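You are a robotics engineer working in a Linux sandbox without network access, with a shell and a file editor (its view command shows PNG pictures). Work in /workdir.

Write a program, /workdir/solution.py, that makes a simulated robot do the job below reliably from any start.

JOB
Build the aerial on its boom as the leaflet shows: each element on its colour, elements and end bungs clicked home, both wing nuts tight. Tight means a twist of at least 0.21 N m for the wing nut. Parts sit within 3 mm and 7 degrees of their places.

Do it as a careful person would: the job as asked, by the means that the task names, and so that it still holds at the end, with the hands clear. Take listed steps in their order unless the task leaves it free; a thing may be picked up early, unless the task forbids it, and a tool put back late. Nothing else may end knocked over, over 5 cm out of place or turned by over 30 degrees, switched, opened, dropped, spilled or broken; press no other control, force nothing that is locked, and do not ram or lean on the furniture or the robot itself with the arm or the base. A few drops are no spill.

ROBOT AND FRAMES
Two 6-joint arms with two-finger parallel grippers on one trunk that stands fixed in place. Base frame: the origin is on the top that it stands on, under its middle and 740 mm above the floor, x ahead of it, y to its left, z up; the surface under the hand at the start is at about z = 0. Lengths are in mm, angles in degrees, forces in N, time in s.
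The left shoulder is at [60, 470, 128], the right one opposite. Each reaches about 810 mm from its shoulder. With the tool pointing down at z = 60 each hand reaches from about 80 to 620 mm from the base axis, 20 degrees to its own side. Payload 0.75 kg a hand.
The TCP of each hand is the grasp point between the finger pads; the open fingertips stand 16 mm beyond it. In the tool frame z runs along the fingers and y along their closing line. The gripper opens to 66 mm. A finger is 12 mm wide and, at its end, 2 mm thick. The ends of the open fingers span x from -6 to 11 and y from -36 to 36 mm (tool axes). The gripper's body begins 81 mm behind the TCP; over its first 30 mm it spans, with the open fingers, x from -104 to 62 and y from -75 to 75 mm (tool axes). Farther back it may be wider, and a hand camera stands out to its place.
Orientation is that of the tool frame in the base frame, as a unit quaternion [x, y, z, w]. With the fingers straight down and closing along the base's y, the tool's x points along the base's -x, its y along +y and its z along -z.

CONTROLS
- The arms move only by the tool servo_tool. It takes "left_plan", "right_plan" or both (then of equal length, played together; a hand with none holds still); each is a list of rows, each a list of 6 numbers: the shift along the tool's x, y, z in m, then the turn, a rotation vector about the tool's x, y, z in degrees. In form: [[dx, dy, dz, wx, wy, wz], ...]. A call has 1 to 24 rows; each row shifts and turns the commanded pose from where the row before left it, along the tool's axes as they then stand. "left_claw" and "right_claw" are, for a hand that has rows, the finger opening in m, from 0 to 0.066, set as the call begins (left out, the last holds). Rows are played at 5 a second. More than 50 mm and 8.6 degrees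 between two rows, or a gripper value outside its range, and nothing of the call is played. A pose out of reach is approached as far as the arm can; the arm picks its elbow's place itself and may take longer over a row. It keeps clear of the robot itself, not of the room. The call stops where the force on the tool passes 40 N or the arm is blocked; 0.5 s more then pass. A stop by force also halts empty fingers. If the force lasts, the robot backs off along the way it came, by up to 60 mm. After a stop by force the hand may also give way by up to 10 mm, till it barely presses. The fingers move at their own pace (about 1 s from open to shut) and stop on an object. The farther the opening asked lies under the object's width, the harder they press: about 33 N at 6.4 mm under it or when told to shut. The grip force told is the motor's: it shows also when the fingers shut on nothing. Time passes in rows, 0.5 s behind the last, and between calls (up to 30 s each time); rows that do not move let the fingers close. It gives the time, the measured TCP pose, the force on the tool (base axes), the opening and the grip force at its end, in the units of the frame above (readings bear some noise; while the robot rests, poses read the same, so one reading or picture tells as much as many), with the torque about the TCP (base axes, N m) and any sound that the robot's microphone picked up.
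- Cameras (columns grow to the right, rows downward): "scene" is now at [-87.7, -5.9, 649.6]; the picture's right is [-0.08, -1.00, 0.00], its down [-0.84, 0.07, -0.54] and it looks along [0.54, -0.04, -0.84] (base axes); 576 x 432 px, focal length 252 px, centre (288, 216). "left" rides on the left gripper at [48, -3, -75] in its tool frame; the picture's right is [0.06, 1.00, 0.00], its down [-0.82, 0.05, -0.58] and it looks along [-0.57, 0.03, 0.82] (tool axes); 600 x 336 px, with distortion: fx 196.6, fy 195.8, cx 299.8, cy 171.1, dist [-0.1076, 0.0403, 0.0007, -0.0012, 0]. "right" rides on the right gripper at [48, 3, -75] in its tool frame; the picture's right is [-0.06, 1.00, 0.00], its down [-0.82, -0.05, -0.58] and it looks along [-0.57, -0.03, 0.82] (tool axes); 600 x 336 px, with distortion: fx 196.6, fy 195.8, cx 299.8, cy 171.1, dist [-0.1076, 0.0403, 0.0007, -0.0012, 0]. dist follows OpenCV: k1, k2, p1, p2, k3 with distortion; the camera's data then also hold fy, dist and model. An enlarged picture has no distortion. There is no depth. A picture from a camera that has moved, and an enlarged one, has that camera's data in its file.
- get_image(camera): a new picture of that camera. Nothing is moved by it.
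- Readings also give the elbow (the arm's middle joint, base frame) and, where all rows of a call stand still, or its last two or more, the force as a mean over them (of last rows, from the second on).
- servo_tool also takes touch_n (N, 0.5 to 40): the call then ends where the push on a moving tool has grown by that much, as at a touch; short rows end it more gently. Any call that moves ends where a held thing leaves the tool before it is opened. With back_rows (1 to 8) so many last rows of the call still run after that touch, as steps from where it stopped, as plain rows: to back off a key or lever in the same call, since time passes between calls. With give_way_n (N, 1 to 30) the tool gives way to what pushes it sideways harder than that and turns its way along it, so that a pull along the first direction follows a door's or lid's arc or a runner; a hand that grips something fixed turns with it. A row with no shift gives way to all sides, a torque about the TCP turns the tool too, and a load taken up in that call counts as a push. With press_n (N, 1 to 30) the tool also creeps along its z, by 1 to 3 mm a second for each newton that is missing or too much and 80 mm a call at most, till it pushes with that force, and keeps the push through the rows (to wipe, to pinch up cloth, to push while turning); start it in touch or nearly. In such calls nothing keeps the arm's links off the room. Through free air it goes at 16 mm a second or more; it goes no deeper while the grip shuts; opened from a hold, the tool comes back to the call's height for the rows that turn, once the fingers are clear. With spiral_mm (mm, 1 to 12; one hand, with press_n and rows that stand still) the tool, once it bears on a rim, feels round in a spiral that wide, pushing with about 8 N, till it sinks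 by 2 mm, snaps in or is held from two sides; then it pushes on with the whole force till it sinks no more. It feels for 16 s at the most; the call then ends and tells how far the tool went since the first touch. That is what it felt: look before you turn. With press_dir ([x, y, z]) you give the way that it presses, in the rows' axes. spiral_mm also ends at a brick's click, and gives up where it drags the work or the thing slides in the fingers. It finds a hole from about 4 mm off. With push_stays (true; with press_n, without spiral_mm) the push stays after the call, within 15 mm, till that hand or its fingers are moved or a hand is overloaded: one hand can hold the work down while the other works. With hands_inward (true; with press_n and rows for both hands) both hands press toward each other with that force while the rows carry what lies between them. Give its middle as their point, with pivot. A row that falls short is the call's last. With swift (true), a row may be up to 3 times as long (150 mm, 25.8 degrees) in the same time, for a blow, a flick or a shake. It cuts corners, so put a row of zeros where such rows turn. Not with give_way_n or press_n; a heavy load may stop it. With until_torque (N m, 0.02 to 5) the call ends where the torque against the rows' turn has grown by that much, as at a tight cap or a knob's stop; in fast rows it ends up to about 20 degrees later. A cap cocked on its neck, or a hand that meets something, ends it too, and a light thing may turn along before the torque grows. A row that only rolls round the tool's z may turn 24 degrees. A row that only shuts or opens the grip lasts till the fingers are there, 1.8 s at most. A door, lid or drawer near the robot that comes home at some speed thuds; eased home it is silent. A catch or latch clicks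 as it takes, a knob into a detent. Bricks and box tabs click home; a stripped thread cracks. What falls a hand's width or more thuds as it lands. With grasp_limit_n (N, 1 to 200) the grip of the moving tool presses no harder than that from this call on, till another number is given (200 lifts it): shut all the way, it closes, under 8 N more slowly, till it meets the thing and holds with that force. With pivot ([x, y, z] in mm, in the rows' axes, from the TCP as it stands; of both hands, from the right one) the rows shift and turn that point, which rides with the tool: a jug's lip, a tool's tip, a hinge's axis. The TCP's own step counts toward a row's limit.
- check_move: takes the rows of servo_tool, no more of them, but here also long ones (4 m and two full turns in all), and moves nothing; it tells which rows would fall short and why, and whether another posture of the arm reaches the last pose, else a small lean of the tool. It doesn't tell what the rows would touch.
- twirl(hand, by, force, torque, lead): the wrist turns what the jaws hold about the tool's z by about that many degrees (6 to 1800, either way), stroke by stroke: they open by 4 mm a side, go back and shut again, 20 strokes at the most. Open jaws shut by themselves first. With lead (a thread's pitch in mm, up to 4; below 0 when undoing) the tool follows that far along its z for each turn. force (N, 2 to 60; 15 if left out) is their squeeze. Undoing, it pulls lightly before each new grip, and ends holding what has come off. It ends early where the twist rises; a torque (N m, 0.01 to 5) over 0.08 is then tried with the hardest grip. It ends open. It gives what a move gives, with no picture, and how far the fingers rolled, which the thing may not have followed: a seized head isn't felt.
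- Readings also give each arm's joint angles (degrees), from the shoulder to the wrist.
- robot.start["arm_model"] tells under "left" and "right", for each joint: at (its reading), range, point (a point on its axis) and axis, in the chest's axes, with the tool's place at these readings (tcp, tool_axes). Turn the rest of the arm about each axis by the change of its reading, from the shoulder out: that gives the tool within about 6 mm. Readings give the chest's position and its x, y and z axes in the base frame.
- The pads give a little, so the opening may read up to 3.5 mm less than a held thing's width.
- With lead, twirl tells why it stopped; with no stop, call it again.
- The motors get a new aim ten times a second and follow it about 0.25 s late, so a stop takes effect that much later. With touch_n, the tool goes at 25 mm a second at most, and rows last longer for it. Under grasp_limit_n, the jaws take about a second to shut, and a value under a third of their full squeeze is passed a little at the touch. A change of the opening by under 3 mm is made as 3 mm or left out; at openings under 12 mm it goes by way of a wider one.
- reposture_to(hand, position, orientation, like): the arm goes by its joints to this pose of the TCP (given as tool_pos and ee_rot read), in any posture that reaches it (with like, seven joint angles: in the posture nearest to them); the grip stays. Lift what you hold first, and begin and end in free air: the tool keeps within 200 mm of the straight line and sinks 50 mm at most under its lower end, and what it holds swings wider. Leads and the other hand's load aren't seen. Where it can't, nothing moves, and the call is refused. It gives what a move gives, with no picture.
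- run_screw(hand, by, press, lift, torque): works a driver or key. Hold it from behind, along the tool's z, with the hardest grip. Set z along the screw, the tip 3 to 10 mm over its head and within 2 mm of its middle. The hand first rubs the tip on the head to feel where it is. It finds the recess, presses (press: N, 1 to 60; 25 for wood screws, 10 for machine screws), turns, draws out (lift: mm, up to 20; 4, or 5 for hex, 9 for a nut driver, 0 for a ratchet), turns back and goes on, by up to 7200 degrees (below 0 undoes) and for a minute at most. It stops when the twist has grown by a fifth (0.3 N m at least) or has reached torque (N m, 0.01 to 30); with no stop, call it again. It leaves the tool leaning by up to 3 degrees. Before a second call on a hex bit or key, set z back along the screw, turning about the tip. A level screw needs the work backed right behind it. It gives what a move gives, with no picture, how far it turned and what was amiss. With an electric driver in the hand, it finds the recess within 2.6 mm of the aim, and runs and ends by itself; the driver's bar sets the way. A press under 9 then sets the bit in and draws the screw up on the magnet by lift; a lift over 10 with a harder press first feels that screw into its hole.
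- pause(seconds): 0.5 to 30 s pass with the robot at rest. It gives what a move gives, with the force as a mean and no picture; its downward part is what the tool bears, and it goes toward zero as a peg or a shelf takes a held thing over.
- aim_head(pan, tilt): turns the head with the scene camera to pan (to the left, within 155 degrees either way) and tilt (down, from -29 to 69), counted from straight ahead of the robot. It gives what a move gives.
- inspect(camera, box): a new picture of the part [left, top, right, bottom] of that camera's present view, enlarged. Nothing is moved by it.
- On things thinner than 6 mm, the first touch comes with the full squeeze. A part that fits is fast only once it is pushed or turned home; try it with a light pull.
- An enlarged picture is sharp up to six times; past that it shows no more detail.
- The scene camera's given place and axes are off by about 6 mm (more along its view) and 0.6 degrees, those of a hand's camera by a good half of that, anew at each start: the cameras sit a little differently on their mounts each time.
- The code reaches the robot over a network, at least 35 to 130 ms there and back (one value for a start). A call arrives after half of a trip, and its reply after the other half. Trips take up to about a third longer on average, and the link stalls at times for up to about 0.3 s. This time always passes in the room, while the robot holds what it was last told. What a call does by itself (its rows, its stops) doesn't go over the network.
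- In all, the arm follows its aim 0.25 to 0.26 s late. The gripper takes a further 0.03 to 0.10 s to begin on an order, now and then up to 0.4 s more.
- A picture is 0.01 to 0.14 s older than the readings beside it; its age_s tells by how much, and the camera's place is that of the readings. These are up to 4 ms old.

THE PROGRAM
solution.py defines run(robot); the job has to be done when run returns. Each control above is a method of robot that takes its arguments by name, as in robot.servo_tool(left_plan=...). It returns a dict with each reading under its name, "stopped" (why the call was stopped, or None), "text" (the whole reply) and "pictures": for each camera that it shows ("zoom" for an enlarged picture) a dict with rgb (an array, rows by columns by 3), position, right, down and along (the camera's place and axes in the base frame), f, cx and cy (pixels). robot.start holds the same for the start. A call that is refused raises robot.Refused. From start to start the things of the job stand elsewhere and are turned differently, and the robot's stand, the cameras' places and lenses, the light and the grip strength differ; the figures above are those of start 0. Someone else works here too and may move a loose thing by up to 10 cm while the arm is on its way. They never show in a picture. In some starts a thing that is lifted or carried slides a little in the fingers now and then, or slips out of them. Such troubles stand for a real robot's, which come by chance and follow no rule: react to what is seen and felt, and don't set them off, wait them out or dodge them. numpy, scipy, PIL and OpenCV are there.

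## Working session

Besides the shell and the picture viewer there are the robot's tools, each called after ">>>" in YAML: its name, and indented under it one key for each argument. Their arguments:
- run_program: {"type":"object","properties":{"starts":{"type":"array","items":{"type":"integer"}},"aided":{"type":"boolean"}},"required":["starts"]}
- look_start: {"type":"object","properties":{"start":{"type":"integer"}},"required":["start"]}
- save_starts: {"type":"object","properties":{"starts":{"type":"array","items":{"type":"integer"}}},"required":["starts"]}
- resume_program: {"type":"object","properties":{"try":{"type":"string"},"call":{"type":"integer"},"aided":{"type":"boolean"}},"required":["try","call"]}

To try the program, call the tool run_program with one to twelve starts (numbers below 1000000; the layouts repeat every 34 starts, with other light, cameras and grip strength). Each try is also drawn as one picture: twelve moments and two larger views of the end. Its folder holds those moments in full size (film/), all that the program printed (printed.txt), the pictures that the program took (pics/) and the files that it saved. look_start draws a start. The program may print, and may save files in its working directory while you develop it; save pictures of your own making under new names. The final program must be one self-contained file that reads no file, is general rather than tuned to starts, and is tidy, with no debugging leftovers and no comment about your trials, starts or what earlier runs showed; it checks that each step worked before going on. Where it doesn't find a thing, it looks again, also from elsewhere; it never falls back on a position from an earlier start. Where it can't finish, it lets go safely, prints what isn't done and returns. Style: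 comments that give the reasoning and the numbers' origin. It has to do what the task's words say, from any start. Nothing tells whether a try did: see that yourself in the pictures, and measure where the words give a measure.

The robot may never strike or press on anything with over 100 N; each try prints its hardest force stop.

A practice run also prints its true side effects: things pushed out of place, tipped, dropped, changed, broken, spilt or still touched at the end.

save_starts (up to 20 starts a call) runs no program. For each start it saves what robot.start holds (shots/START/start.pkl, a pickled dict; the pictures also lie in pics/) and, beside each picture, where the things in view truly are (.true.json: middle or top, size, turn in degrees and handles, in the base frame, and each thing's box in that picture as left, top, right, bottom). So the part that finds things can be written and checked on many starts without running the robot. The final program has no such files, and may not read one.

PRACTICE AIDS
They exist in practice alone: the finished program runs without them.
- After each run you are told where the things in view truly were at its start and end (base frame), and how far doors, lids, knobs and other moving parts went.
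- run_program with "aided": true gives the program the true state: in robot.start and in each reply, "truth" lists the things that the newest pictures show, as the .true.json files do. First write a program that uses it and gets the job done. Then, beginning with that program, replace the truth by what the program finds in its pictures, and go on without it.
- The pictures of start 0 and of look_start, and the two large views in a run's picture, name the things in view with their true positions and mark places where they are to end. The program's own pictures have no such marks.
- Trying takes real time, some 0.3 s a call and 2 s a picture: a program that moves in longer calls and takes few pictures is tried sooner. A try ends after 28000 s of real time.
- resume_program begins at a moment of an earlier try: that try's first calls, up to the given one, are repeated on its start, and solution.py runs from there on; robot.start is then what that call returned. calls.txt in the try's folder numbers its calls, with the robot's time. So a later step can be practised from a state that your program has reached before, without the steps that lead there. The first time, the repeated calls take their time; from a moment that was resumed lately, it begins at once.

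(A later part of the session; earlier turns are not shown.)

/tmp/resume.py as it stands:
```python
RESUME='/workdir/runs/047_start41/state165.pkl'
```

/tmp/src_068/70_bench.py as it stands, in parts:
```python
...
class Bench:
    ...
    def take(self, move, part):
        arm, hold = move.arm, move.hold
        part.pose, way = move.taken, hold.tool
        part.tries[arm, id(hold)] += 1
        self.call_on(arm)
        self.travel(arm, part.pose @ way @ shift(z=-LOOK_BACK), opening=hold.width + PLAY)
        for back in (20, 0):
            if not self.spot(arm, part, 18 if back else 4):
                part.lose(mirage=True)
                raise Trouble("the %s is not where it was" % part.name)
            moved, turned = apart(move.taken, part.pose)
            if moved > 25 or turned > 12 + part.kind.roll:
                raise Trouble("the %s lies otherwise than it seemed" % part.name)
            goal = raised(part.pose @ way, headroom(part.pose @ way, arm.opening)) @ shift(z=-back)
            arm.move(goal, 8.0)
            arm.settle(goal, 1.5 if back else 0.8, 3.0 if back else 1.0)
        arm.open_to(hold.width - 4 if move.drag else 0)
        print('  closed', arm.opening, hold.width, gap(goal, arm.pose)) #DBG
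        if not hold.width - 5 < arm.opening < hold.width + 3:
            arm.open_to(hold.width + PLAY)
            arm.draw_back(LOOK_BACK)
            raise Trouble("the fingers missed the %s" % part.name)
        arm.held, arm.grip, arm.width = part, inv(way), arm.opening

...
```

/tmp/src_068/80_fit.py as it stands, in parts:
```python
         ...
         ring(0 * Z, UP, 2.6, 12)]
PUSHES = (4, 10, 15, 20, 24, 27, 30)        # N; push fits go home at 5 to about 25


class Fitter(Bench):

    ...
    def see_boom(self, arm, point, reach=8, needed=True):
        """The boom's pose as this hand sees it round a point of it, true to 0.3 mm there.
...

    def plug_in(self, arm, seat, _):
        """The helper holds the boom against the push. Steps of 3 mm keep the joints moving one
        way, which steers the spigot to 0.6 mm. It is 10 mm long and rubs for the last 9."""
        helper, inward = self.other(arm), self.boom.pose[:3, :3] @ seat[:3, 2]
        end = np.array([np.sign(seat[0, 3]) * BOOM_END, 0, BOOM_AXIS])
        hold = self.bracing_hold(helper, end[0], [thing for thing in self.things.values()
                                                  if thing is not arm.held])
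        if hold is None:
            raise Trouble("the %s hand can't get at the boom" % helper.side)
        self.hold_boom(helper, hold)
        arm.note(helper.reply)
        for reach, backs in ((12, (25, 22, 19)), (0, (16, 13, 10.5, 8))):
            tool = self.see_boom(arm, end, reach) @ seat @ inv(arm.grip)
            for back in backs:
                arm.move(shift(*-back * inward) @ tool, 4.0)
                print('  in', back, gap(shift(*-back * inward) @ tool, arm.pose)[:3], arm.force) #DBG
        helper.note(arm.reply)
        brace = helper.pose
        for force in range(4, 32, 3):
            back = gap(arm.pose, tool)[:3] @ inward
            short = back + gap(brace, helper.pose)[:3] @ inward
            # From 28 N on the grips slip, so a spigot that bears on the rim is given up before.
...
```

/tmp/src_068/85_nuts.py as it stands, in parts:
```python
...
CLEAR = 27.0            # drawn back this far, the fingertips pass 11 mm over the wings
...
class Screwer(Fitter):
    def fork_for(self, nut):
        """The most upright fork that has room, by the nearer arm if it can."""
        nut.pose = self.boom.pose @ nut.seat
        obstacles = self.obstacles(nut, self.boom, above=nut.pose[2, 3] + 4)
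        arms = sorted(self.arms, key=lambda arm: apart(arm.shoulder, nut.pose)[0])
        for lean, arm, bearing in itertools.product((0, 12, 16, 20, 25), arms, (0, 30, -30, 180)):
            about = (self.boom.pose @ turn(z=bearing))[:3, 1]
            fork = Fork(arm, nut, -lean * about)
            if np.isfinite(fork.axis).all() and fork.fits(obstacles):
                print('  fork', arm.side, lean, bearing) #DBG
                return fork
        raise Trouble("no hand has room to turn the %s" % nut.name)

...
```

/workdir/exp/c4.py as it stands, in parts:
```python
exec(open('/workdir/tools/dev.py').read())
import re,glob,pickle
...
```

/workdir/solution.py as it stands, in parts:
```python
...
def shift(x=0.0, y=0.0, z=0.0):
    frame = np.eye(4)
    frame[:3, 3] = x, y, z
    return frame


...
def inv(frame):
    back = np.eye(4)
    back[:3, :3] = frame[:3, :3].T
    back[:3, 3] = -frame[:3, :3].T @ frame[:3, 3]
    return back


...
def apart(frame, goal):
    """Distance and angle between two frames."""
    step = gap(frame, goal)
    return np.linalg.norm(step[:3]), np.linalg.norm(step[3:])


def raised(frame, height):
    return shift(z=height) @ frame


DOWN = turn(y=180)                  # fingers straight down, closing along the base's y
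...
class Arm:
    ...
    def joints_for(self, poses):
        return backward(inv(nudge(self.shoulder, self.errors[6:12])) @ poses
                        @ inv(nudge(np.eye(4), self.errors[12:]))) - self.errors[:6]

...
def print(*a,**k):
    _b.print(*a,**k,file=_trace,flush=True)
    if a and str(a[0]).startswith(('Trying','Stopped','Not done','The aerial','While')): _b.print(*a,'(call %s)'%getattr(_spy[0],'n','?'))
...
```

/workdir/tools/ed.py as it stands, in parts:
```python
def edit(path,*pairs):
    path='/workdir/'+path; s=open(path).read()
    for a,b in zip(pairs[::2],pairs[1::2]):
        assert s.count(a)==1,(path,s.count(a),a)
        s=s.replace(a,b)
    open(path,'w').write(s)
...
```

```bash
cd /workdir; cat tools/ed.py; python3 - <<'E'
import sys
sys.path.insert(0,'/workdir/tools')
from ed import edit
edit('src/70_bench.py',
'''        if not hold.width - 5 < arm.opening < hold.width + 3:
''',
'''        # A stop by force halts the fingers too, before they have a firm hold.
        if arm.reply["stopped"] or not hold.width - 5 < arm.opening < hold.width + 3:
''')
edit('src/85_nuts.py',
'''        """The most upright fork that has room, by the nearer arm if it can."""
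''',
'''        """The most upright fork that has room, by the arm that is less stretched if it can."""
''',
'''        arms = sorted(self.arms, key=lambda arm: apart(arm.shoulder, nut.pose)[0])
''',
'''        over = shift(*nut.middle + CLEAR * Z) @ DOWN
        arms = sorted(self.arms, key=lambda arm: -np.nan_to_num(arm.joints_for(over)[2]))
''')
edit('src/80_fit.py',
'''PUSHES = (4, 10, 15, 20, 24, 27, 30)        # N; push fits go home at 5 to about 25
''',
'''PUSHES = (4, 10, 15, 20, 24, 27, 30)        # N; push fits go home at 5 to about 25
# Heights tried for a bung, in three rounds. The hand tends to ride up as it pushes sideways.
BUNG_AIMS = (-0.4, -1.1, 0.3)
''',
'''    def plug_in(self, arm, seat, _):
''',
'''    def plug_in(self, arm, seat, attempt):
''',
'''            tool = self.see_boom(arm, end, reach) @ seat @ inv(arm.grip)
''',
'''            tool = raised(self.see_boom(arm, end, reach) @ seat @ inv(arm.grip), BUNG_AIMS[attempt])
''')
E
python3 tools/final.py; python3 tools/lint.py; diff /tmp/final_068.py solution.py; grep -n "def raised" -A4 solution.py; grep -n "def middle" -B1 -A4 solution.py; awk 'length>100' solution.py | head
```

```text
def edit(path,*pairs):
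    path='/workdir/'+path; s=open(path).read()
    for a,b in zip(pairs[::2],pairs[1::2]):
        assert s.count(a)==1,(path,s.count(a),a)
        s=s.replace(a,b)
    open(path,'w').write(s)
def swap(path,start,end,new):
    path='/workdir/'+path; s=open(path).read(); assert s.count(start)==1,(s.count(start),start); a=s.index(start); b=len(s) if end is None else s.index(end,a+1)
    open(path,'w').write(s[:a]+new+s[b:])
2647 lines
undefined set()
unused globals []
unread attrs set()
1745c1745,1746
<         if not hold.width - 5 < arm.opening < hold.width + 3:
---
>         # A stop by force halts the fingers too, before they have a firm hold.
>         if arm.reply["stopped"] or not hold.width - 5 < arm.opening < hold.width + 3:
1803a1805,1806
> # Heights tried for a bung, in three rounds. The hand tends to ride up as it pushes sideways.
> BUNG_AIMS = (-0.4, -1.1, 0.3)
2072c2075
<     def plug_in(self, arm, seat, _):
---
>     def plug_in(self, arm, seat, attempt):
2084c2087
<             tool = self.see_boom(arm, end, reach) @ seat @ inv(arm.grip)
---
>             tool = raised(self.see_boom(arm, end, reach) @ seat @ inv(arm.grip), BUNG_AIMS[attempt])
2268c2271
<         """The most upright fork that has room, by the nearer arm if it can."""
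---
>         """The most upright fork that has room, by the arm that is less stretched if it can."""
2271c2274,2275
<         arms = sorted(self.arms, key=lambda arm: apart(arm.shoulder, nut.pose)[0])
---
>         over = shift(*nut.middle + CLEAR * Z) @ DOWN
>         arms = sorted(self.arms, key=lambda arm: -np.nan_to_num(arm.joints_for(over)[2]))
74:def raised(frame, height):
75-    return shift(z=height) @ frame
76-
77-
78-DOWN = turn(y=180)                  # fingers straight down, closing along the base's y
444-    @property
445:    def middle(self):
446-        return carry(self.pose, self.shape.middle)
447-
448-    @property
449-    def rests(self):
```

```bash
cd /workdir; rm -rf /tmp/src_069; cp -r src /tmp/src_069; cp solution.py /tmp/final_069.py; grep -c DBG solution.py; python3 -c "import solution; print(solution.run)"
```

```text
0
<function run at 0x7f8586279760>
```

>>> run_program:
  starts: [32,33,139,140,141,142,143,144,145,146,147,148]

```text
start 32: the program ran to its end; ended at 2849 s after 1564 calls; force stops 0; side effects: none; picture: runs/069_start32/film.png
truly, at the start (base frame, mm): loop dipole middle [404.0, 437.0, 9.0], turned 107.0 degrees; brass matching block middle [320.0, -393.0, 9.0], turned 103.0 degrees; orange rain cover middle [294.0, 57.0, 11.0], turned -148.0 degrees; three-rod reflector middle [378.0, 254.0, 42.0], turned -79.0 degrees; red element middle [208.0, -289.0, 9.0], turned -9.0 degrees; yellow element middle [336.0, -466.0, 9.0], turned 90.0 degrees; green element middle [516.0, -375.0, 9.0], turned -10.0 degrees; blue element middle [357.0, -574.0, 9.0], turned -79.0 degrees; white element middle [420.0, -368.0, 9.0], turned 48.0 degrees; wing nut middle [318.0, -332.0, 7.0], turned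 -111.0 degrees; wing nut middle [302.0, -201.0, 7.0], turned 108.0 degrees; black end bung middle [214.0, 72.0, 12.0], turned -73.0 degrees; black end bung middle [305.0, -133.0, 12.0], turned -116.0 degrees; aerial boom middle [378.0, -60.0, 56.0], turned -90.0 degrees; leaflet middle [616.0, -66.0, 133.0], turned -91.0 degrees
truly, at the end (base frame, mm): loop dipole middle [379.0, 7.0, 45.0], turned 90.0 degrees; brass matching block middle [378.0, 7.0, 57.0], turned 179.0 degrees; orange rain cover middle [378.0, 6.0, 60.0], turned 90.0 degrees; three-rod reflector middle [378.0, 105.0, 78.0], turned -90.0 degrees; red element middle [378.0, -62.0, 48.0], turned -90.0 degrees; yellow element middle [378.0, -109.0, 48.0], turned -91.0 degrees; green element middle [378.0, -156.0, 48.0], turned 90.0 degrees; blue element middle [378.0, -203.0, 48.0], turned 90.0 degrees; white element middle [378.0, -250.0, 48.0], turned 90.0 degrees; wing nut middle [379.0, 121.0, 57.0], turned 40.0 degrees; wing nut middle [378.0, 6.0, 80.0], turned 152.0 degrees; black end bung middle [379.0, 181.0, 37.0], turned 0.0 degrees; black end bung middle [377.0, -304.0, 37.0], turned 0.0 degrees
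The aerial is built.

start 33: the program ran to its end; ended at 2003 s after 1005 calls; force stops 5, the hardest at 89 N; side effects: none; picture: runs/069_start33/film.png
truly, at the start (base frame, mm): loop dipole middle [436.0, 93.0, 9.0], turned 60.0 degrees; brass matching block middle [516.0, -107.0, 9.0], turned 149.0 degrees; orange rain cover middle [233.0, -172.0, 11.0], turned -156.0 degrees; three-rod reflector middle [323.0, 350.0, 42.0], turned 0.0 degrees; red element middle [277.0, -391.0, 9.0], turned -89.0 degrees; yellow element middle [388.0, -548.0, 9.0], turned -142.0 degrees; green element middle [437.0, -120.0, 9.0], turned -157.0 degrees; blue element middle [215.0, -513.0, 9.0], turned 167.0 degrees; white element middle [118.0, -214.0, 9.0], turned -170.0 degrees; wing nut middle [469.0, -296.0, 7.0], turned -144.0 degrees; wing nut middle [469.0, -249.0, 7.0], turned 21.0 degrees; black end bung middle [269.0, -109.0, 12.0], turned -99.0 degrees; black end bung middle [307.0, -10.0, 12.0], turned -66.0 degrees; aerial boom middle [378.0, -110.0, 56.0], turned -90.0 degrees; leaflet middle [676.0, -102.0, 133.0], turned -93.0 degrees
truly, at the end (base frame, mm): loop dipole middle [412.0, 18.0, 9.0], turned 0.0 degrees; brass matching block middle [516.0, -107.0, 9.0], turned 149.0 degrees; orange rain cover middle [233.0, -172.0, 11.0], turned -156.0 degrees; three-rod reflector middle [323.0, 350.0, 42.0], turned 0.0 degrees; red element middle [378.0, -112.0, 48.0], turned -91.0 degrees; yellow element middle [378.0, -159.0, 48.0], turned -90.0 degrees; green element middle [378.0, -206.0, 48.0], turned -90.0 degrees; blue element middle [378.0, -253.0, 48.0], turned 90.0 degrees; white element middle [378.0, -300.0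, 48.0], turned 90.0 degrees; wing nut middle [469.0, -296.0, 7.0], turned -144.0 degrees; wing nut middle [469.0, -249.0, 7.0], turned 21.0 degrees; black end bung middle [378.0, -354.0, 37.0], turned 0.0 degrees; black end bung middle [378.0, 131.0, 38.0], turned 179.0 degrees; tool block middle [368.0, 770.0, 35.0], turned 0.0 degrees
Trying again: the white element can't be mounted as it is held
Trying again: stopped in row 6 (right hand): the held thing left the tool; the commanded pose is now the measured one
Trying again: stopped in row 16 (left hand): the held thing left the tool; the commanded pose is now the measured one
Trying again: stopped in row 10 (left hand): the held thing left the tool; the commanded pose is now the measured one
Trying again: stopped in row 8 (left hand): the force on the tool passed its limit at 48 N (the readings are from after the stop); the commanded pose is now the measured one
Trying again: stopped in row 3 (left hand): the force on the tool passed its limit at 89 N (the readings are from after the stop); the commanded pose is now the measured one
Trying again: stopped in row 4 (left hand): the force on the tool passed its limit at 40 N (the readings are from after the stop); the commanded pose is now the measured one
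Trying again: stopped in row 4 (left hand): the force on the tool passed its limit at 89 N (the readings are from after the stop); the commanded pose is now the measured one
Trying again: stopped in row 8 (left hand): the force on the tool passed its limit at 56 N (the readings are from after the stop); the commanded pose is now the measured one
Trying again: no hand can get at the dipole
Trying again: no hand can get at the dipole
Trying again: no hand can get at the dipole
Stopped: the dipole can't be fitted
Not done: dipole, block, cover, reflector, first nut, second nut

start 139: the program ran to its end; ended at 2692 s after 1508 calls; force stops 0; side effects: none; picture: runs/069_start139/film.png
truly, at the start (base frame, mm): 
truly, at the end (base frame, mm): loop dipole middle [377.0, 12.0, 45.0], turned -90.0 degrees; orange rain cover middle [377.0, 12.0, 60.0], turned -90.0 degrees; three-rod reflector middle [377.0, 111.0, 78.0], turned -90.0 degrees; red element middle [377.0, -55.0, 48.0], turned -90.0 degrees; yellow element middle [377.0, -102.0, 48.0], turned -90.0 degrees; green element middle [377.0, -149.0, 48.0], turned -90.0 degrees; blue element middle [377.0, -196.0, 48.0], turned 90.0 degrees; white element middle [377.0, -243.0, 48.0], turned 90.0 degrees; wing nut middle [377.0, 13.0, 80.0], turned -153.0 degrees; wing nut middle [352.0, -33.0, 7.0], turned 110.0 degrees; black end bung middle [377.0, 187.0, 37.0], turned 180.0 degrees; black end bung middle [377.0, -298.0, 37.0], turned 0.0 degrees
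Trying again: the red element is not where it was
Trying again: no hand can get at the second nut
Trying again: no hand can get at the second nut
Trying again: no hand can get at the second nut
Trying again: no hand can get at the second nut
Trying again: no hand can get at the second nut
Trying again: no hand can get at the second nut
Trying again: no hand can get at the second nut
Trying again: no hand can get at the second nut
Trying again: no hand can get at the second nut
Trying again: no hand can get at the second nut
Stopped: the second nut can't be fitted
Not done: second nut

start 140: the program ran to its end; ended at 2826 s after 1489 calls; force stops 0; side effects: none; picture: runs/069_start140/film.png
truly, at the start (base frame, mm): 
truly, at the end (base frame, mm): loop dipole middle [379.0, 58.0, 45.0], turned 90.0 degrees; brass matching block middle [379.0, 58.0, 57.0], turned -180.0 degrees; orange rain cover middle [378.0, 59.0, 60.0], turned -90.0 degrees; three-rod reflector middle [379.0, 158.0, 78.0], turned -91.0 degrees; red element middle [378.0, -9.0, 48.0], turned -90.0 degrees; yellow element middle [378.0, -56.0, 48.0], turned -90.0 degrees; green element middle [378.0, -103.0, 48.0], turned -90.0 degrees; blue element middle [378.0, -150.0, 48.0], turned -90.0 degrees; white element middle [377.0, -197.0, 48.0], turned 90.0 degrees; wing nut middle [379.0, 174.0, 57.0], turned 43.0 degrees; wing nut middle [378.0, 59.0, 80.0], turned -145.0 degrees; black end bung middle [377.0, -252.0, 37.0], turned 0.0 degrees; black end bung middle [379.0, 233.0, 37.0], turned 180.0 degrees
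The aerial is built.

start 141: the program ran to its end; ended at 2105 s after 1077 calls; force stops 5, the hardest at 42 N; side effects: none; picture: runs/069_start141/film.png
truly, at the start (base frame, mm): 
truly, at the end (base frame, mm): loop dipole middle [474.0, 77.0, 9.0], turned -150.0 degrees; brass matching block middle [235.0, 16.0, 9.0], turned -90.0 degrees; orange rain cover middle [444.0, -233.0, 11.0], turned -31.0 degrees; three-rod reflector middle [315.0, 399.0, 42.0], turned -163.0 degrees; red element middle [379.0, -7.0, 48.0], turned 90.0 degrees; yellow element middle [294.0, -138.0, 12.0], turned 180.0 degrees; green element middle [531.0, -211.0, 9.0], turned 17.0 degrees; blue element middle [449.0, -363.0, 9.0], turned 171.0 degrees; white element middle [75.0, -302.0, 9.0], turned 25.0 degrees; wing nut middle [235.0, -195.0, 7.0], turned 0.0 degrees; wing nut middle [245.0, -79.0, 7.0], turned -94.0 degrees; black end bung middle [379.0, 235.0, 37.0], turned 0.0 degrees; black end bung middle [379.0, -250.0, 37.0], turned 180.0 degrees
Trying again: the red element can't be mounted as it is held
Trying again: the yellow element sits too deep in the fingers
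Trying again: the yellow element sits too deep in the fingers
Trying again: the yellow element can't be mounted as it is held
Trying again: the yellow element sits too deep in the fingers
Trying again: the yellow element sits too deep in the fingers
Trying again: the yellow element can't be mounted as it is held
Trying again: the yellow element can't be mounted as it is held
Trying again: the yellow element sits too deep in the fingers
Trying again: the yellow element sits too deep in the fingers
Trying again: the yellow element sits too deep in the fingers
Stopped: the yellow element can't be fitted
Not done: yellow element, green element, blue element, white element, dipole, block, cover, reflector, first nut, second nut

start 142: the program ran to its end; ended at 2730 s after 1523 calls; force stops 0; side effects: none; picture: runs/069_start142/film.png
truly, at the start (base frame, mm): loop dipole middle [236.0, 354.0, 9.0], turned -63.0 degrees; brass matching block middle [526.0, -126.0, 9.0], turned 141.0 degrees; orange rain cover middle [289.0, -228.0, 11.0], turned 48.0 degrees; three-rod reflector middle [396.0, 195.0, 42.0], turned -90.0 degrees; red element middle [265.0, -451.0, 9.0], turned -100.0 degrees; yellow element middle [548.0, -354.0, 9.0], turned -91.0 degrees; green element middle [479.0, -274.0, 9.0], turned -118.0 degrees; blue element middle [502.0, -614.0, 9.0], turned 169.0 degrees; white element middle [162.0, -266.0, 9.0], turned 16.0 degrees; wing nut middle [267.0, -333.0, 7.0], turned 107.0 degrees; wing nut middle [472.0, -192.0, 7.0], turned -116.0 degrees; black end bung middle [162.0, -80.0, 12.0], turned -129.0 degrees; black end bung middle [311.0, -79.0, 12.0], turned -120.0 degrees; aerial boom middle [378.0, -110.0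, 56.0], turned -90.0 degrees; leaflet middle [669.0, -62.0, 133.0], turned -89.0 degrees
truly, at the end (base frame, mm): loop dipole middle [378.0, -48.0, 45.0], turned 90.0 degrees; orange rain cover middle [377.0, -48.0, 60.0], turned -90.0 degrees; three-rod reflector middle [378.0, 50.0, 78.0], turned -90.0 degrees; red element middle [378.0, -116.0, 48.0], turned 90.0 degrees; yellow element middle [378.0, -163.0, 48.0], turned -90.0 degrees; green element middle [378.0, -210.0, 48.0], turned 90.0 degrees; blue element middle [378.0, -257.0, 48.0], turned 90.0 degrees; white element middle [378.0, -304.0, 48.0], turned 90.0 degrees; wing nut middle [378.0, 67.0, 57.0], turned 37.0 degrees; wing nut middle [378.0, -48.0, 80.0], turned 126.0 degrees; black end bung middle [379.0, 126.0, 37.0], turned -114.0 degrees; black end bung middle [378.0, -358.0, 37.0], turned -174.0 degrees; tool block middle [368.0, 770.0, 35.0], turned 0.0 degrees
The aerial is built.

start 143: the program ran to its end; ended at 3330 s after 1794 calls; force stops 0; side effects: none; picture: runs/069_start143/film.png
truly, at the start (base frame, mm): 
truly, at the end (base frame, mm): loop dipole middle [328.0, 110.0, 45.0], turned 90.0 degrees; brass matching block middle [329.0, 110.0, 57.0], turned -91.0 degrees; orange rain cover middle [328.0, 111.0, 60.0], turned 180.0 degrees; three-rod reflector middle [328.0, 209.0, 78.0], turned -90.0 degrees; red element middle [328.0, 43.0, 48.0], turned -90.0 degrees; yellow element middle [328.0, -4.0, 48.0], turned 90.0 degrees; green element middle [328.0, -51.0, 48.0], turned -90.0 degrees; blue element middle [328.0, -98.0, 48.0], turned 90.0 degrees; white element middle [328.0, -145.0, 48.0], turned -90.0 degrees; wing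 nut middle [328.0, 111.0, 79.0], turned 147.0 degrees; wing nut middle [328.0, 226.0, 57.0], turned -135.0 degrees; black end bung middle [328.0, 285.0, 37.0], turned 163.0 degrees; black end bung middle [328.0, -200.0, 37.0], turned 180.0 degrees
Trying again: stopped in row 1 (right hand): the held thing left the tool; the commanded pose is now the measured one
Trying again: stopped in row 5 (right hand): the held thing left the tool; the commanded pose is now the measured one
Trying again: the blue element sits too deep in the fingers
Trying again: no clear way for the right hand
The aerial is built.

start 144: the program ran to its end; ended at 2893 s after 1593 calls; force stops 0; side effects: none; picture: runs/069_start144/film.png
truly, at the start (base frame, mm): 
truly, at the end (base frame, mm): loop dipole middle [278.0, 48.0, 45.0], turned -90.0 degrees; brass matching block middle [278.0, 48.0, 57.0], turned 0.0 degrees; orange rain cover middle [278.0, 48.0, 60.0], turned 0.0 degrees; three-rod reflector middle [278.0, 146.0, 78.0], turned -90.0 degrees; red element middle [278.0, -20.0, 48.0], turned -90.0 degrees; yellow element middle [278.0, -67.0, 48.0], turned -90.0 degrees; green element middle [278.0, -114.0, 48.0], turned -91.0 degrees; blue element middle [278.0, -161.0, 48.0], turned -90.0 degrees; white element middle [278.0, -208.0, 48.0], turned -90.0 degrees; wing nut middle [278.0, 48.0, 80.0], turned -151.0 degrees; wing nut middle [278.0, 163.0, 57.0], turned 6.0 degrees; black end bung middle [278.0, 223.0, 37.0], turned -180.0 degrees; black end bung middle [278.0, -262.0, 37.0], turned -180.0 degrees
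Trying again: the second bung is not where it was
Trying again: the green element sits too deep in the fingers
The aerial is built.

start 145: the program ran to its end; ended at 2642 s after 1478 calls; force stops 0; side effects: none; picture: runs/069_start145/film.png
truly, at the start (base frame, mm): 
truly, at the end (base frame, mm): loop dipole middle [378.0, 57.0, 45.0], turned -90.0 degrees; brass matching block middle [378.0, 57.0, 57.0], turned -180.0 degrees; orange rain cover middle [378.0, 58.0, 60.0], turned 180.0 degrees; three-rod reflector middle [378.0, 156.0, 78.0], turned -90.0 degrees; red element middle [378.0, -10.0, 48.0], turned -90.0 degrees; yellow element middle [378.0, -57.0, 48.0], turned 90.0 degrees; green element middle [378.0, -104.0, 48.0], turned 90.0 degrees; blue element middle [378.0, -151.0, 48.0], turned -90.0 degrees; white element middle [378.0, -198.0, 48.0], turned -90.0 degrees; wing nut middle [378.0, 58.0, 80.0], turned 1.0 degrees; wing nut middle [378.0, 173.0, 57.0], turned -151.0 degrees; black end bung middle [379.0, 232.0, 37.0], turned 150.0 degrees; black end bung middle [378.0, -252.0, 37.0], turned 0.0 degrees
Trying again: the green element is not where it was
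The aerial is built.

start 146: the program ran to its end; ended at 2713 s after 1519 calls; force stops 0; side effects: none; picture: runs/069_start146/film.png
truly, at the start (base frame, mm): 
truly, at the end (base frame, mm): loop dipole middle [377.0, 7.0, 45.0], turned -90.0 degrees; brass matching block middle [378.0, 7.0, 57.0], turned -179.0 degrees; orange rain cover middle [378.0, 6.0, 60.0], turned 180.0 degrees; three-rod reflector middle [378.0, 106.0, 78.0], turned -90.0 degrees; red element middle [377.0, -61.0, 48.0], turned 90.0 degrees; yellow element middle [377.0, -108.0, 48.0], turned 90.0 degrees; green element middle [377.0, -155.0, 48.0], turned 90.0 degrees; blue element middle [377.0, -202.0, 48.0], turned -90.0 degrees; white element middle [377.0, -249.0, 48.0], turned -90.0 degrees; wing nut middle [377.0, 122.0, 57.0], turned -136.0 degrees; wing nut middle [377.0, 7.0, 80.0], turned -141.0 degrees; black end bung middle [377.0, 181.0, 37.0], turned 180.0 degrees; black end bung middle [377.0, -303.0, 37.0], turned 0.0 degrees
The aerial is built.

start 147: the program ran to its end; ended at 2824 s after 1523 calls; force stops 0; side effects: none; picture: runs/069_start147/film.png
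truly, at the start (base frame, mm): 
truly, at the end (base frame, mm): loop dipole middle [378.0, -46.0, 45.0], turned -90.0 degrees; brass matching block middle [378.0, -46.0, 57.0], turned 179.0 degrees; orange rain cover middle [378.0, -46.0, 60.0], turned -90.0 degrees; three-rod reflector middle [379.0, 53.0, 78.0], turned -90.0 degrees; red element middle [378.0, -114.0, 48.0], turned -90.0 degrees; yellow element middle [378.0, -161.0, 48.0], turned 90.0 degrees; green element middle [378.0, -208.0, 48.0], turned 90.0 degrees; blue element middle [378.0, -255.0, 48.0], turned 90.0 degrees; white element middle [378.0, -302.0, 48.0], turned -91.0 degrees; wing nut middle [378.0, -46.0, 80.0], turned -144.0 degrees; wing nut middle [379.0, 69.0, 57.0], turned -143.0 degrees; black end bung middle [377.0, -356.0, 37.0], turned 0.0 degrees; black end bung middle [379.0, 129.0, 37.0], turned 0.0 degrees; tool block middle [368.0, 770.0, 35.0], turned 0.0 degrees
Trying again: the blue element sits too deep in the fingers
The aerial is built.

start 148: the program ran to its end; ended at 3152 s after 1677 calls; force stops 0; side effects: none; picture: runs/069_start148/film.png
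truly, at the start (base frame, mm): 
truly, at the end (base frame, mm): loop dipole middle [329.0, 105.0, 45.0], turned -90.0 degrees; orange rain cover middle [328.0, 105.0, 60.0], turned -1.0 degrees; three-rod reflector middle [328.0, 204.0, 78.0], turned -90.0 degrees; red element middle [328.0, 38.0, 48.0], turned -91.0 degrees; yellow element middle [328.0, -9.0, 48.0], turned -90.0 degrees; green element middle [328.0, -56.0, 48.0], turned -91.0 degrees; blue element middle [328.0, -103.0, 48.0], turned -90.0 degrees; white element middle [328.0, -150.0, 48.0], turned -90.0 degrees; wing nut middle [329.0, 221.0, 57.0], turned -136.0 degrees; wing nut middle [328.0, 106.0, 80.0], turned -169.0 degrees; black end bung middle [329.0, 280.0, 37.0], turned 0.0 degrees; black end bung middle [327.0, -205.0, 37.0], turned 0.0 degrees
Trying again: stopped in row 4 (right hand): the held thing left the tool; the commanded pose is now the measured one
Trying again: the second nut can't be mounted as it is held
The aerial is built.
```

```bash
cd /workdir; ls runs/069_start33 runs/069_start141; ls runs/069_start33/pics | wc -l; cat runs/069_start33/printed.txt; cmp solution.py /tmp/final_069.py; cat tools/x.sh tools/r.sh; ls tools exp
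```

```text
runs/069_start141:
calls.txt
film
film.png
pics
printed.txt
solution.py

runs/069_start33:
calls.txt
film
film.png
pics
printed.txt
solution.py
792
Trying again: the white element can't be mounted as it is held
Trying again: stopped in row 6 (right hand): the held thing left the tool; the commanded pose is now the measured one
Trying again: stopped in row 16 (left hand): the held thing left the tool; the commanded pose is now the measured one
Trying again: stopped in row 10 (left hand): the held thing left the tool; the commanded pose is now the measured one
Trying again: stopped in row 8 (left hand): the force on the tool passed its limit at 48 N (the readings are from after the stop); the commanded pose is now the measured one
Trying again: stopped in row 3 (left hand): the force on the tool passed its limit at 89 N (the readings are from after the stop); the commanded pose is now the measured one
Trying again: stopped in row 4 (left hand): the force on the tool passed its limit at 40 N (the readings are from after the stop); the commanded pose is now the measured one
Trying again: stopped in row 4 (left hand): the force on the tool passed its limit at 89 N (the readings are from after the stop); the commanded pose is now the measured one
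Trying again: stopped in row 8 (left hand): the force on the tool passed its limit at 56 N (the readings are from after the stop); the commanded pose is now the measured one
Trying again: no hand can get at the dipole
Trying again: no hand can get at the dipole
Trying again: no hand can get at the dipole
Stopped: the dipole can't be fitted
Not done: dipole, block, cover, reflector, first nut, second nut
#!/bin/bash
/workdir/tools/build.sh exp/dbg.py exp/state.py "$@"
#!/bin/bash
# r.sh runs/NNN_startK/stateN.pkl : debug build that resumes
echo "RESUME='/workdir/$1'" > /tmp/resume.py; shift; /workdir/tools/x.sh /tmp/resume.py "$@"
exp:
b1.py
c1.py
c2.py
c3.py
c4.py
dbg.py
e1.py
e10.py
e11.py
e12.py
e13.py
e13lib.py
e14.py
e15.py
e16.py
e17.py
e17lib.py
e18.py
e19.py
e2.py
e3.py
e30.py
e31.py
e32.py
e33.py
e34.py
e4.py
e5.py
e6.py
e60.py
e61.py
e7.py
e70.py
e8.py
e9.py
f1.py
g1.py
g2.py
h1.py
kin.py
lib0.py
m1.py
m2.py
m3.py
m4.py
m5.py
m6.pkl
m6.py
m7.py
m8.py
m9.py
mc.py
off.py
p1.py
p2.py
s2.py
s3.py
st1.py
state.py
sv0.pkl
sv1.pkl
sv10.pkl
sv11.pkl
sv12.pkl
sv13.pkl
sv14.pkl
sv15.pkl
sv16.pkl
sv17.pkl
sv18.pkl
sv19.pkl
sv2.pkl
sv3.pkl
sv4.pkl
sv5.pkl
sv6.pkl
sv7.pkl
sv8.pkl
sv9.pkl
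top.py
truth.py

tools:
build.sh
dev.py
ed.py
final.py
lint.py
pl.sh
r.sh
sheet.py
sv.sh
x.sh
```

View /workdir/runs/069_start33/film.png

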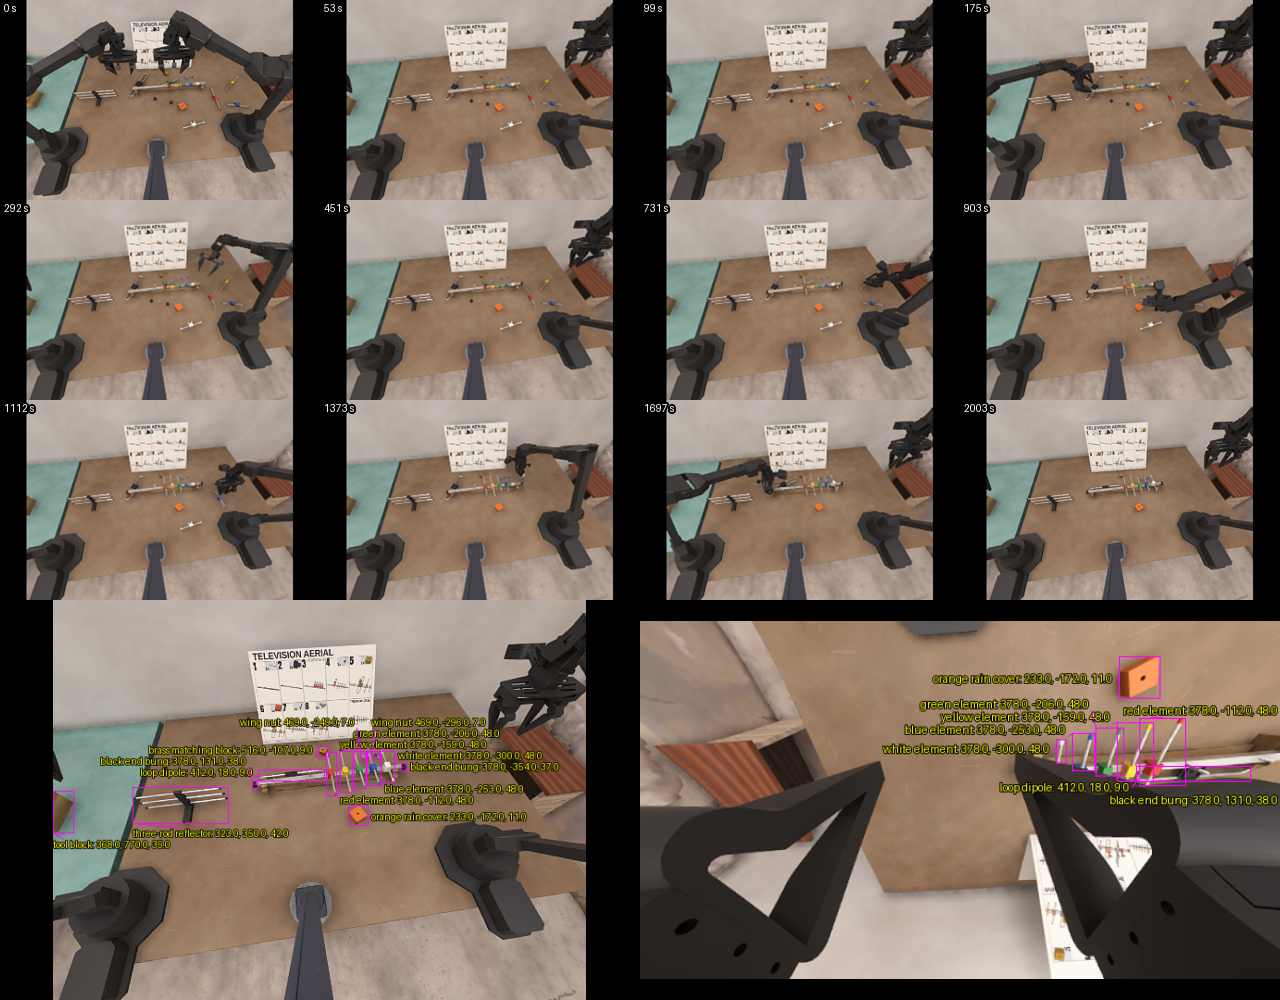

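```bash
cd /workdir; head -5 runs/069_start33/calls.txt | cut -c1-300; grep -n -i "stop\|left the" runs/069_start33/calls.txt | cut -c1-260; cat exp/state.py; cat exp/dbg.py
```

```text
1 7.7 s servo_tool
2 13.2 s servo_tool
3 14.0 s servo_tool
4 15.2 s aim_head
5 15.3 s get_image

import time as _time
_t0=_time.time()
def tell(robot,*names,cam='scene'):
    r=robot.get_image(camera=cam); tr=r.get('truth') or []; tr=tr['things'] if isinstance(tr,dict) else tr
    for t in tr:
        if any(n in t['name'] for n in names): print('   TRUTH',t['name'],t['centre'],t['yaw'],t.get('tilt'),{k:v for k,v in t.items() if k not in('name','centre','yaw','tilt','box','size')})
def save_state(b,robot):
    pickle.dump(({k:(t.pose,t.seat) for k,t in b.things.items()},[{k:(v.name if k=='held' and v else v) for k,v in a.__dict__.items() if k!='robot'} for a in b.arms],robot.n,(b.head.error,b.head.lens),
       {k:v for k,v in b.__dict__.items() if k not in('robot','things','arms','head','parts','boom','cradle','stand')}),open('state%d.pkl'%robot.n,'wb'))
    print('STATE',robot.n,'wall %.0f'%(_time.time()-_t0),'cpu %.0f'%_time.process_time(),'sim %.0f'%getattr(robot,'t',0))
def load_state(robot,path):
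    T,A,robot.n,H,rest=pickle.load(open(path,'rb'))
    real=Arm.__init__
    def fake(self,robot,side): pass
    Arm.__init__=fake; b=Builder(robot); Arm.__init__=real
    for k,(p,s) in T.items(): b.things[k].pose,b.things[k].seat,b.things[k].done=p,s,s is not None and 'nut' not in k
    for k in DONE: b.things[k].done=True
    b.head.error,b.head.lens=H; b.__dict__.update(rest)
    r=robot.pause(seconds=.5)
    for a,d in zip(b.arms,A):
        a.clicked=False; a.__dict__.update(d); a.robot=robot; a.held=b.things.get(a.held); a.note(r)
    return b
RESUME=None
DONE=()
DEBUG_TROUBLES=6

import os
np.set_printoptions(precision=2, suppress=True, linewidth=200)
_dbg=[0]
def debug_view(view,items,label):
    im=view.rgb.copy()
    for n,(shape,pose) in enumerate(items):
        for u in Outline(view,shape,pose,spacing=4,limit=1500).pixels:
            x,y=np.round(u).astype(int); im[y,x]=[(0,255,0),(255,0,255),(0,255,255),(255,255,0)][n%4]
    _dbg[0]+=1; cv2.putText(im,'%d %s'%(_dbg[0],label),(3,14),0,.5,(255,255,0),1)
    cv2.imwrite('v%03d.jpg'%_dbg[0],im[...,::-1],[1,88]); print('[v%d]'%_dbg[0],end='')
    if KEEP_VIEWS: pickle.dump(dict(label=label,rgb=cv2.imencode('.png',view.rgb)[1],focal=view.focal,centre=view.centre,frame=view.frame,pose=items[0][1],blockers=[(s.solids,p,m) for s,p,m in view.blockers]),open('v%03d.pkl'%_dbg[0],'wb'))
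KEEP_VIEWS=True
import pickle, re
class Spy:
    """logs every call"""
    KNOWN=('tool_pos','ee_rot','wrist_force','torque','gripper_width','gripper_force','joint angles','elbow','chest','head pan','time','text','pictures','stopped','truth','joints allow','mean force','stops so far')
    def __init__(s,robot):
        _spy[0]=s; s._r=robot; s.start=robot.start; s.Refused=robot.Refused; s.n=0; s.f=open('log.txt','w'); s.loud=False; s.truth={}; s.t=0
    def __getattr__(s,name):
        fn=getattr(s._r,name)
        def call(**kw):
            r=fn(**kw); s.n+=1
            o={k:(len(v) if k.endswith('plan') else np.round(v,3).tolist() if isinstance(v,(float,list,tuple,np.ndarray)) else v) for k,v in kw.items()}
            line='#%d [%.0f] %s %s'%(s.n,_time.time()-_t0,name,o)
            sides=[h for h in('left','right') if h+'_plan' in kw or kw.get('hand')==h]
            for h in sides:
                line+=' t=%.0f p=%s q=%s F=%s T=%s w=%.1f g=%.0f'%(r['time'],np.array(r[h+'_tool_pos']),np.array(r[h+'_joint angles']),np.array(r.get(h+'_mean force',r[h+'_wrist_force'])),np.array(r[h+'_torque']),r[h+'_gripper_width'],r[h+'_gripper_force'])
            extra={k:v for k,v in r.items() if not any(x in k for x in s.KNOWN) and k not in('age_s',)}
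            if extra: line+=' EXTRA %s'%extra
            if r.get('stopped'): line+=' STOP '+r['stopped']
            told=[l for l in r['text'].split('\n') if not re.match(r'(time|left|right|chest|head pan|truth|stops so|stopped)',l.strip())] if name not in('inspect','get_image') else []
            told=[l for l in told if l.strip() and not re.match(r'\s*(played|all) ',l)]
            s.f.write(line+' | '+' / '.join(told)[:600]+'\n'); s.f.flush()
            if s.loud and name not in('inspect','get_image') or 'passed its limit' in (r.get('stopped') or ''): print('   ',line,'|',' / '.join(told)[:400])
            s.last=r; s.t=r.get('time',s.t)
            return r
        return call
import builtins as _b
_trace=open('trace.txt','w')
def print(*a,**k):
    _b.print(*a,**k,file=_trace,flush=True)
    if a and str(a[0]).startswith(('Trying','Stopped','Not done','The aerial','While')): _b.print(*a,'(call %s)'%getattr(_spy[0],'n','?'))
_spy=[None]
```

```bash
cd /workdir; cat src/60_plan.py
```

```text
# ---------------------------------------------------------------------------------------------
# Planning: keeping clear of things, and the chain of holds that brings a part to its place
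# ---------------------------------------------------------------------------------------------

LOOK_BACK = 45.0        # a part is looked at from this far back along the fingers
PLAY = 14.0             # the fingers open this much wider than what they take

# The robot's own feet and the post of its head, from the scene picture.
ROBOT_FEET = Shape([(rod((0, 0, 0), (0, 0, 30), 48), "black"),
                    (rod((0, 0, 0), (-60, 0, 400), 36), "black")]
                   + [(solid, "black") for y in (470, -470) for solid in (
                       rod((60, y, 0), (60, y, 10), 103), rod((60, y, 0), (60, y, 165), 85),
                       box((-150, 60), (y - 60, y + 60), (0, 80)))])
FEET_CLOUD = ROBOT_FEET.cloud(8.0)


def headroom(tool, opening):
    """How far a hand has to be raised from this pose to stay 1 mm above the table."""
    return max(0.0, 1.0 - carry(tool, hand_shape(round(opening)).corners)[:, 2].min())


class Obstacles:
    """The surfaces of some things and of the robot, from a height up, as points."""

    def __init__(self, things, above=-99.0, robot=FEET_CLOUD):
        clouds = [carry(thing.pose, thing.kind.cloud) for thing in things if thing.pose is not None]
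        points = np.vstack(clouds + [robot])
        points = points[points[:, 2] > above]
        self.points, self.tree = points[np.argsort(points[:, 1])], cKDTree(points)

    def room(self, shape, pose, enough):
        """How far a shape is from the nearest of them, as far as `enough`."""
        corners = carry(pose, shape.corners)
        low, high = corners.min(0) - enough, corners.max(0) + enough
        near = self.points[slice(*np.searchsorted(self.points[:, 1], (low[1], high[1])))]
        near = carry(inv(pose), near[((near > low) & (near < high)).all(1)])
        near = near[((near > shape.low - enough) & (near < shape.high + enough)).all(1)]
        return shape.distance(near).min(initial=enough)

    def clear(self, shape, pose, margin, floor=0.0):
        """Whether a shape keeps `margin` from all of them, and stays over the height `floor`."""
        return (carry(pose, shape.corners)[:, 2].min() >= floor
                and self.room(shape, pose, margin + 0.1) >= margin)

    def arm_clear(self, arm, tool, opening, margin, floor=0.0, strict=True):
        """The same for a hand and its forearm, which is taken as 45 mm in radius."""
        joints = arm.joints_for(tool)
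        if leeway(joints) < (0 if strict else -12):
            return False
        hand = hand_shape(round(opening))
        if not (self.clear(hand, tool, margin, floor)
                and KEEP_OUT.clear(hand, arm.shoulder @ forward(joints), min(margin, 8), -99)):
            return False
        elbow = carry(arm.shoulder @ turn(z=joints[0]) @ turn(y=joints[1]), UPPER_ARM)
        wrist = carry(tool, (0, 0, -WRIST_TO_TCP))
        return self.tree.query(np.linspace(wrist, elbow, 8)[:6])[0].min() > 45 + margin

    def can_take(self, arm, tool, hold, margin):
        """Whether the open hand can come in along its fingers to this pose, and rise from it
        without passing the wrist's singularity."""
        rise = np.array([raised(tool @ shift(z=-back), height)
                         for back in (0, LOOK_BACK) for height in (20, 45, 70)])
        if (arm.joints_for(rise)[:, 4] < JOINT_LOW[4] - 3).any():
            return False
        return all(self.arm_clear(arm, tool @ shift(z=-back), hold.width + PLAY, margin, -3.0)
                   for back in (0, 15, 30, LOOK_BACK))

    def ways_out(self, part, lifting=True):
        """The ways to lift a part, the shortest first: straight up, or first sideways from under
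        the boom. Without `lifting` they end on the table, 30 mm clear of everything."""
        def room(motion):
            return self.room(part.shape, motion @ part.pose, 31)

        def step(x=0.0, y=0.0, z=0.0, yaw=0.0):
            return np.array([x, y, z, 0, 0, yaw])

        def ways(low):
            margin = min(2, room(shift(z=low)) - 0.5)
            asides = [step(*carry(turn(z=angle), reach * X)[:2], low, yaw)
                      for reach in range(0, 181, 20) for angle in range(0, 360 if reach else 1, 20)
                      for yaw in (0, 30, -30, 60, -60)]
            for aside in sorted(asides, key=lambda step: np.linalg.norm(step * (1, 1, 0, 0, 0, 3))):
                moved = aside[:2].any() or aside[5]
                rise = motions(part, aside, aside + step(z=60 - low)) if lifting else []
                if (all(room(motion) >= (5 if moved else margin) for motion in rise)
                        and (lifting or room(motions(part, aside, aside)[0]) > 30)):
                    slide = motions(part, step(z=low), aside)
                    if all(room(motion) >= margin for motion in slide):
                        yield [shift(z=low)] + slide + rise

        if not lifting:
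            return ways(2)
        # Raised by 8 mm, a rod that lay on the cradle's rail is midway between it and the boom.
        # Fingers that reach under the boom may have no room for that.
        roomy = max((8, 4), key=lambda z: min(room(shift(z=z)), 3))
        return itertools.chain(*(itertools.islice(ways(low), 40) for low in (roomy, 2)))

    def way_out(self, arm, tool, opening, ways):
        """The first of these ways on which the arm is clear too, or None."""
        return next((way for way in ways if all(self.arm_clear(arm, motion @ tool, opening, 1, -9)
                                                for motion in way[::-1])), None)


# Going by its own readings, the robot keeps its hands farther from its shoulders and from the post
# of its head than these are thick, as check_move tells.
KEEP_OUT = Obstacles([], robot=Shape(
    [(rod((60, y, 95), (60, y, 165), 116), "") for y in (470, -470)]
    + [(rod((0, 0, 0), (0, 0, 55), 65), ""), (rod((0, 0, 0), (-60, 0, 400), 47), "")]).cloud(8.0))


def motions(part, start, end):
    """The motions, 8 mm or 4 degrees apart, between two steps of a part about its middle."""
    middle = shift(*part.middle)
    count = int(max(np.linalg.norm((end - start)[:3]) / 8, abs(end - start)[5] / 4)) + 1
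    return [nudge(middle, step) @ inv(middle) for step in np.linspace(start, end, count + 1)[1:]]


Move = collections.namedtuple("Move", "arm hold taken put drag", defaults=(None,))


class Route:
    """Finds the next move of a part: the arm, the hold, the part's pose as that hold sees it,
    where on the table to put it down again (None if it can be mounted straight away), and the
    way there if it is dragged.

    For a part that is put aside, `later` also has what will be in the way when its turn comes."""

    def __init__(self, arms, part, obstacles, margin, later=None):
        self.part, self.obstacles, self.margin, self.later = part, obstacles, margin, later
        self.grips = list(itertools.product(arms, part.kind.holds))
        self.around, self.ways = later or obstacles, obstacles.ways_out(part)
        self.places, self.known = None, {}

    def lay_out(self, goal, rests):
        """Places to put the part down, well inside the table's edges, the handiest first."""
        grid = np.array(list(itertools.product(range(110, 501, 30), range(-500, 401, 30), [10.0])))
        room = self.around.tree.query(grid)[0]
        cost = (np.linalg.norm(grid - self.part.middle, axis=1)
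                + 0.5 * np.linalg.norm(grid - goal[:3, 3], axis=1) - 4 * np.minimum(room, 90))
        turned = np.array([turn(z=yaw) @ rest for yaw in range(0, 360, 30) for rest in rests])
        spots = [shift(*grid[k, :2]) for k in np.argsort(cost) if room[k] > 35]
        self.places, self.known = (np.array(spots)[:, None] @ turned).reshape(-1, 4, 4), {}

    def reach(self, number):
        """For each place, and each way round of the part, whether this grip is handy there."""
        if number not in self.known:
            arm, hold = self.grips[number]
            tools = self.places[:, None] @ (np.array(self.part.kind.alike) @ hold.tool)
            handy = tools[..., 2, 2] < -0.6
            handy[handy] = leeway(arm.joints_for(tools[handy])) > 10
            self.known[number] = handy
        return self.known[number]

    def pose_for(self, number, k):
        """The part's pose at place k as this grip sees it; None if something is in the way."""
        arm, hold = self.grips[number]
        for way in np.flatnonzero(self.reach(number)[k]):
            pose = self.places[k] @ self.part.kind.alike[way]
            if self.around.can_take(arm, pose @ hold.tool, hold, self.margin + 4):
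                return pose
            self.reach(number)[k, way] = False
        return None

    def meeting(self, number, onward):
        """Where this grip can put the part down for one of the grips `onward` to take it."""
        shape = self.part.shape
        # A tall part has to leave room for what is carried past it, too.
        margin = 45 if shape.high[2] > 40 and self.later else 15
        either = np.any([self.reach(other).any(1) for other in onward], 0)
        for k in np.flatnonzero(self.reach(number).any(1) & either)[:600]:
            if all(self.around.clear(shape, raised(self.places[k], z), margin, -1)
                   for z in (0, 20, 40)):
                pose = self.pose_for(number, k)
                if pose is not None and any(self.pose_for(o, k) is not None for o in onward):
                    return pose
        return None

    def takings(self, pose, margin, dragging=False):
        """The grips that can take the part at this pose, the least strained first. One that has
        failed twice is passed over."""
        found = []
        for (number, (arm, hold)), way in itertools.product(enumerate(self.grips),
                                                           self.part.kind.alike):
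            tool = pose @ way @ hold.tool
            if (tool[2, 2] < -0.6 and (hold.use == "drag") == dragging
                    and self.part.tries[arm, id(hold)] < 2):
                lift = headroom(tool, hold.width + PLAY)
                if lift < 2.5 and self.obstacles.can_take(arm, raised(tool, lift), hold, margin):
                    ease = min(leeway(arm.joints_for(tool)), 25) - 100 * (hold.use == "free")
                    found.append((20 * lift - ease, number, pose @ way))
        return [taking[1:] for taking in sorted(found, key=lambda taking: taking[0])]

    def liftable(self, number, pose):
        arm, hold = self.grips[number]
        self.ways, ways = itertools.tee(self.ways)
        return self.obstacles.way_out(arm, pose @ hold.tool, hold.width, ways) is not None

    def next_move(self, goal, can_mount):
        """Searches back from the grips that can mount the part, one putting-down at a time."""
        takings = self.takings(self.part.pose, self.margin)
        onward = [number for number, (arm, hold) in enumerate(self.grips)
                  if hold.use == "mount" and can_mount(arm, inv(hold.tool))]
        for number, pose in takings:
            if number in onward and not self.later and self.liftable(number, pose):
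                return Move(*self.grips[number], pose, None)
        self.lay_out(goal, self.part.kind.lays)
        reached = set(onward)
        while takings and onward:
            for number, pose in takings:
                put = self.meeting(number, onward)
                if put is not None and self.liftable(number, pose):
                    return Move(*self.grips[number], pose, put)
            onward = [number for number, (_, hold) in enumerate(self.grips)
                      if hold.use in ("mount", "move") and number not in reached
                      and self.meeting(number, onward) is not None]
            reached.update(onward)
        return self.drag() if reached and self.margin < 3 else None

    def drag(self):
        """A move along the table, to where a hand has ample room to take the part."""
        ways = itertools.islice(self.obstacles.ways_out(self.part, lifting=False), 150)
        onward = (way for way in ways if self.takings(way[-1] @ self.part.pose, 12))
        for number, pose in self.takings(self.part.pose, self.margin, dragging=True):
            (arm, hold), (onward, ways) = self.grips[number], itertools.tee(onward)
            way = self.obstacles.way_out(arm, pose @ hold.tool, hold.width,
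                                         itertools.islice(ways, 20))
            if way is not None:
                return Move(arm, hold, pose, way[-1] @ pose, way)
        return None

    def place_for_held(self, arm):
        """Where the held part can be laid on a face, or else just be lowered as it hangs."""
        kind, held = self.part.kind, len(self.grips)
        onward = [number for number, (_, hold) in enumerate(self.grips)
                  if hold.use in ("mount", "move")]
        self.grips.append((arm, Hold(inv(arm.grip), arm.width, "move")))
        self.lay_out(self.part.pose, kind.lays)
        place = self.meeting(held, onward)
        if place is None:
            hanging = kind.on_table(DOWN @ arm.grip)
            lift = headroom(hanging @ inv(arm.grip), arm.width + PLAY)
            self.lay_out(self.part.pose, [raised(hanging, lift)])
            place = self.meeting(held, [held])
        return place
```

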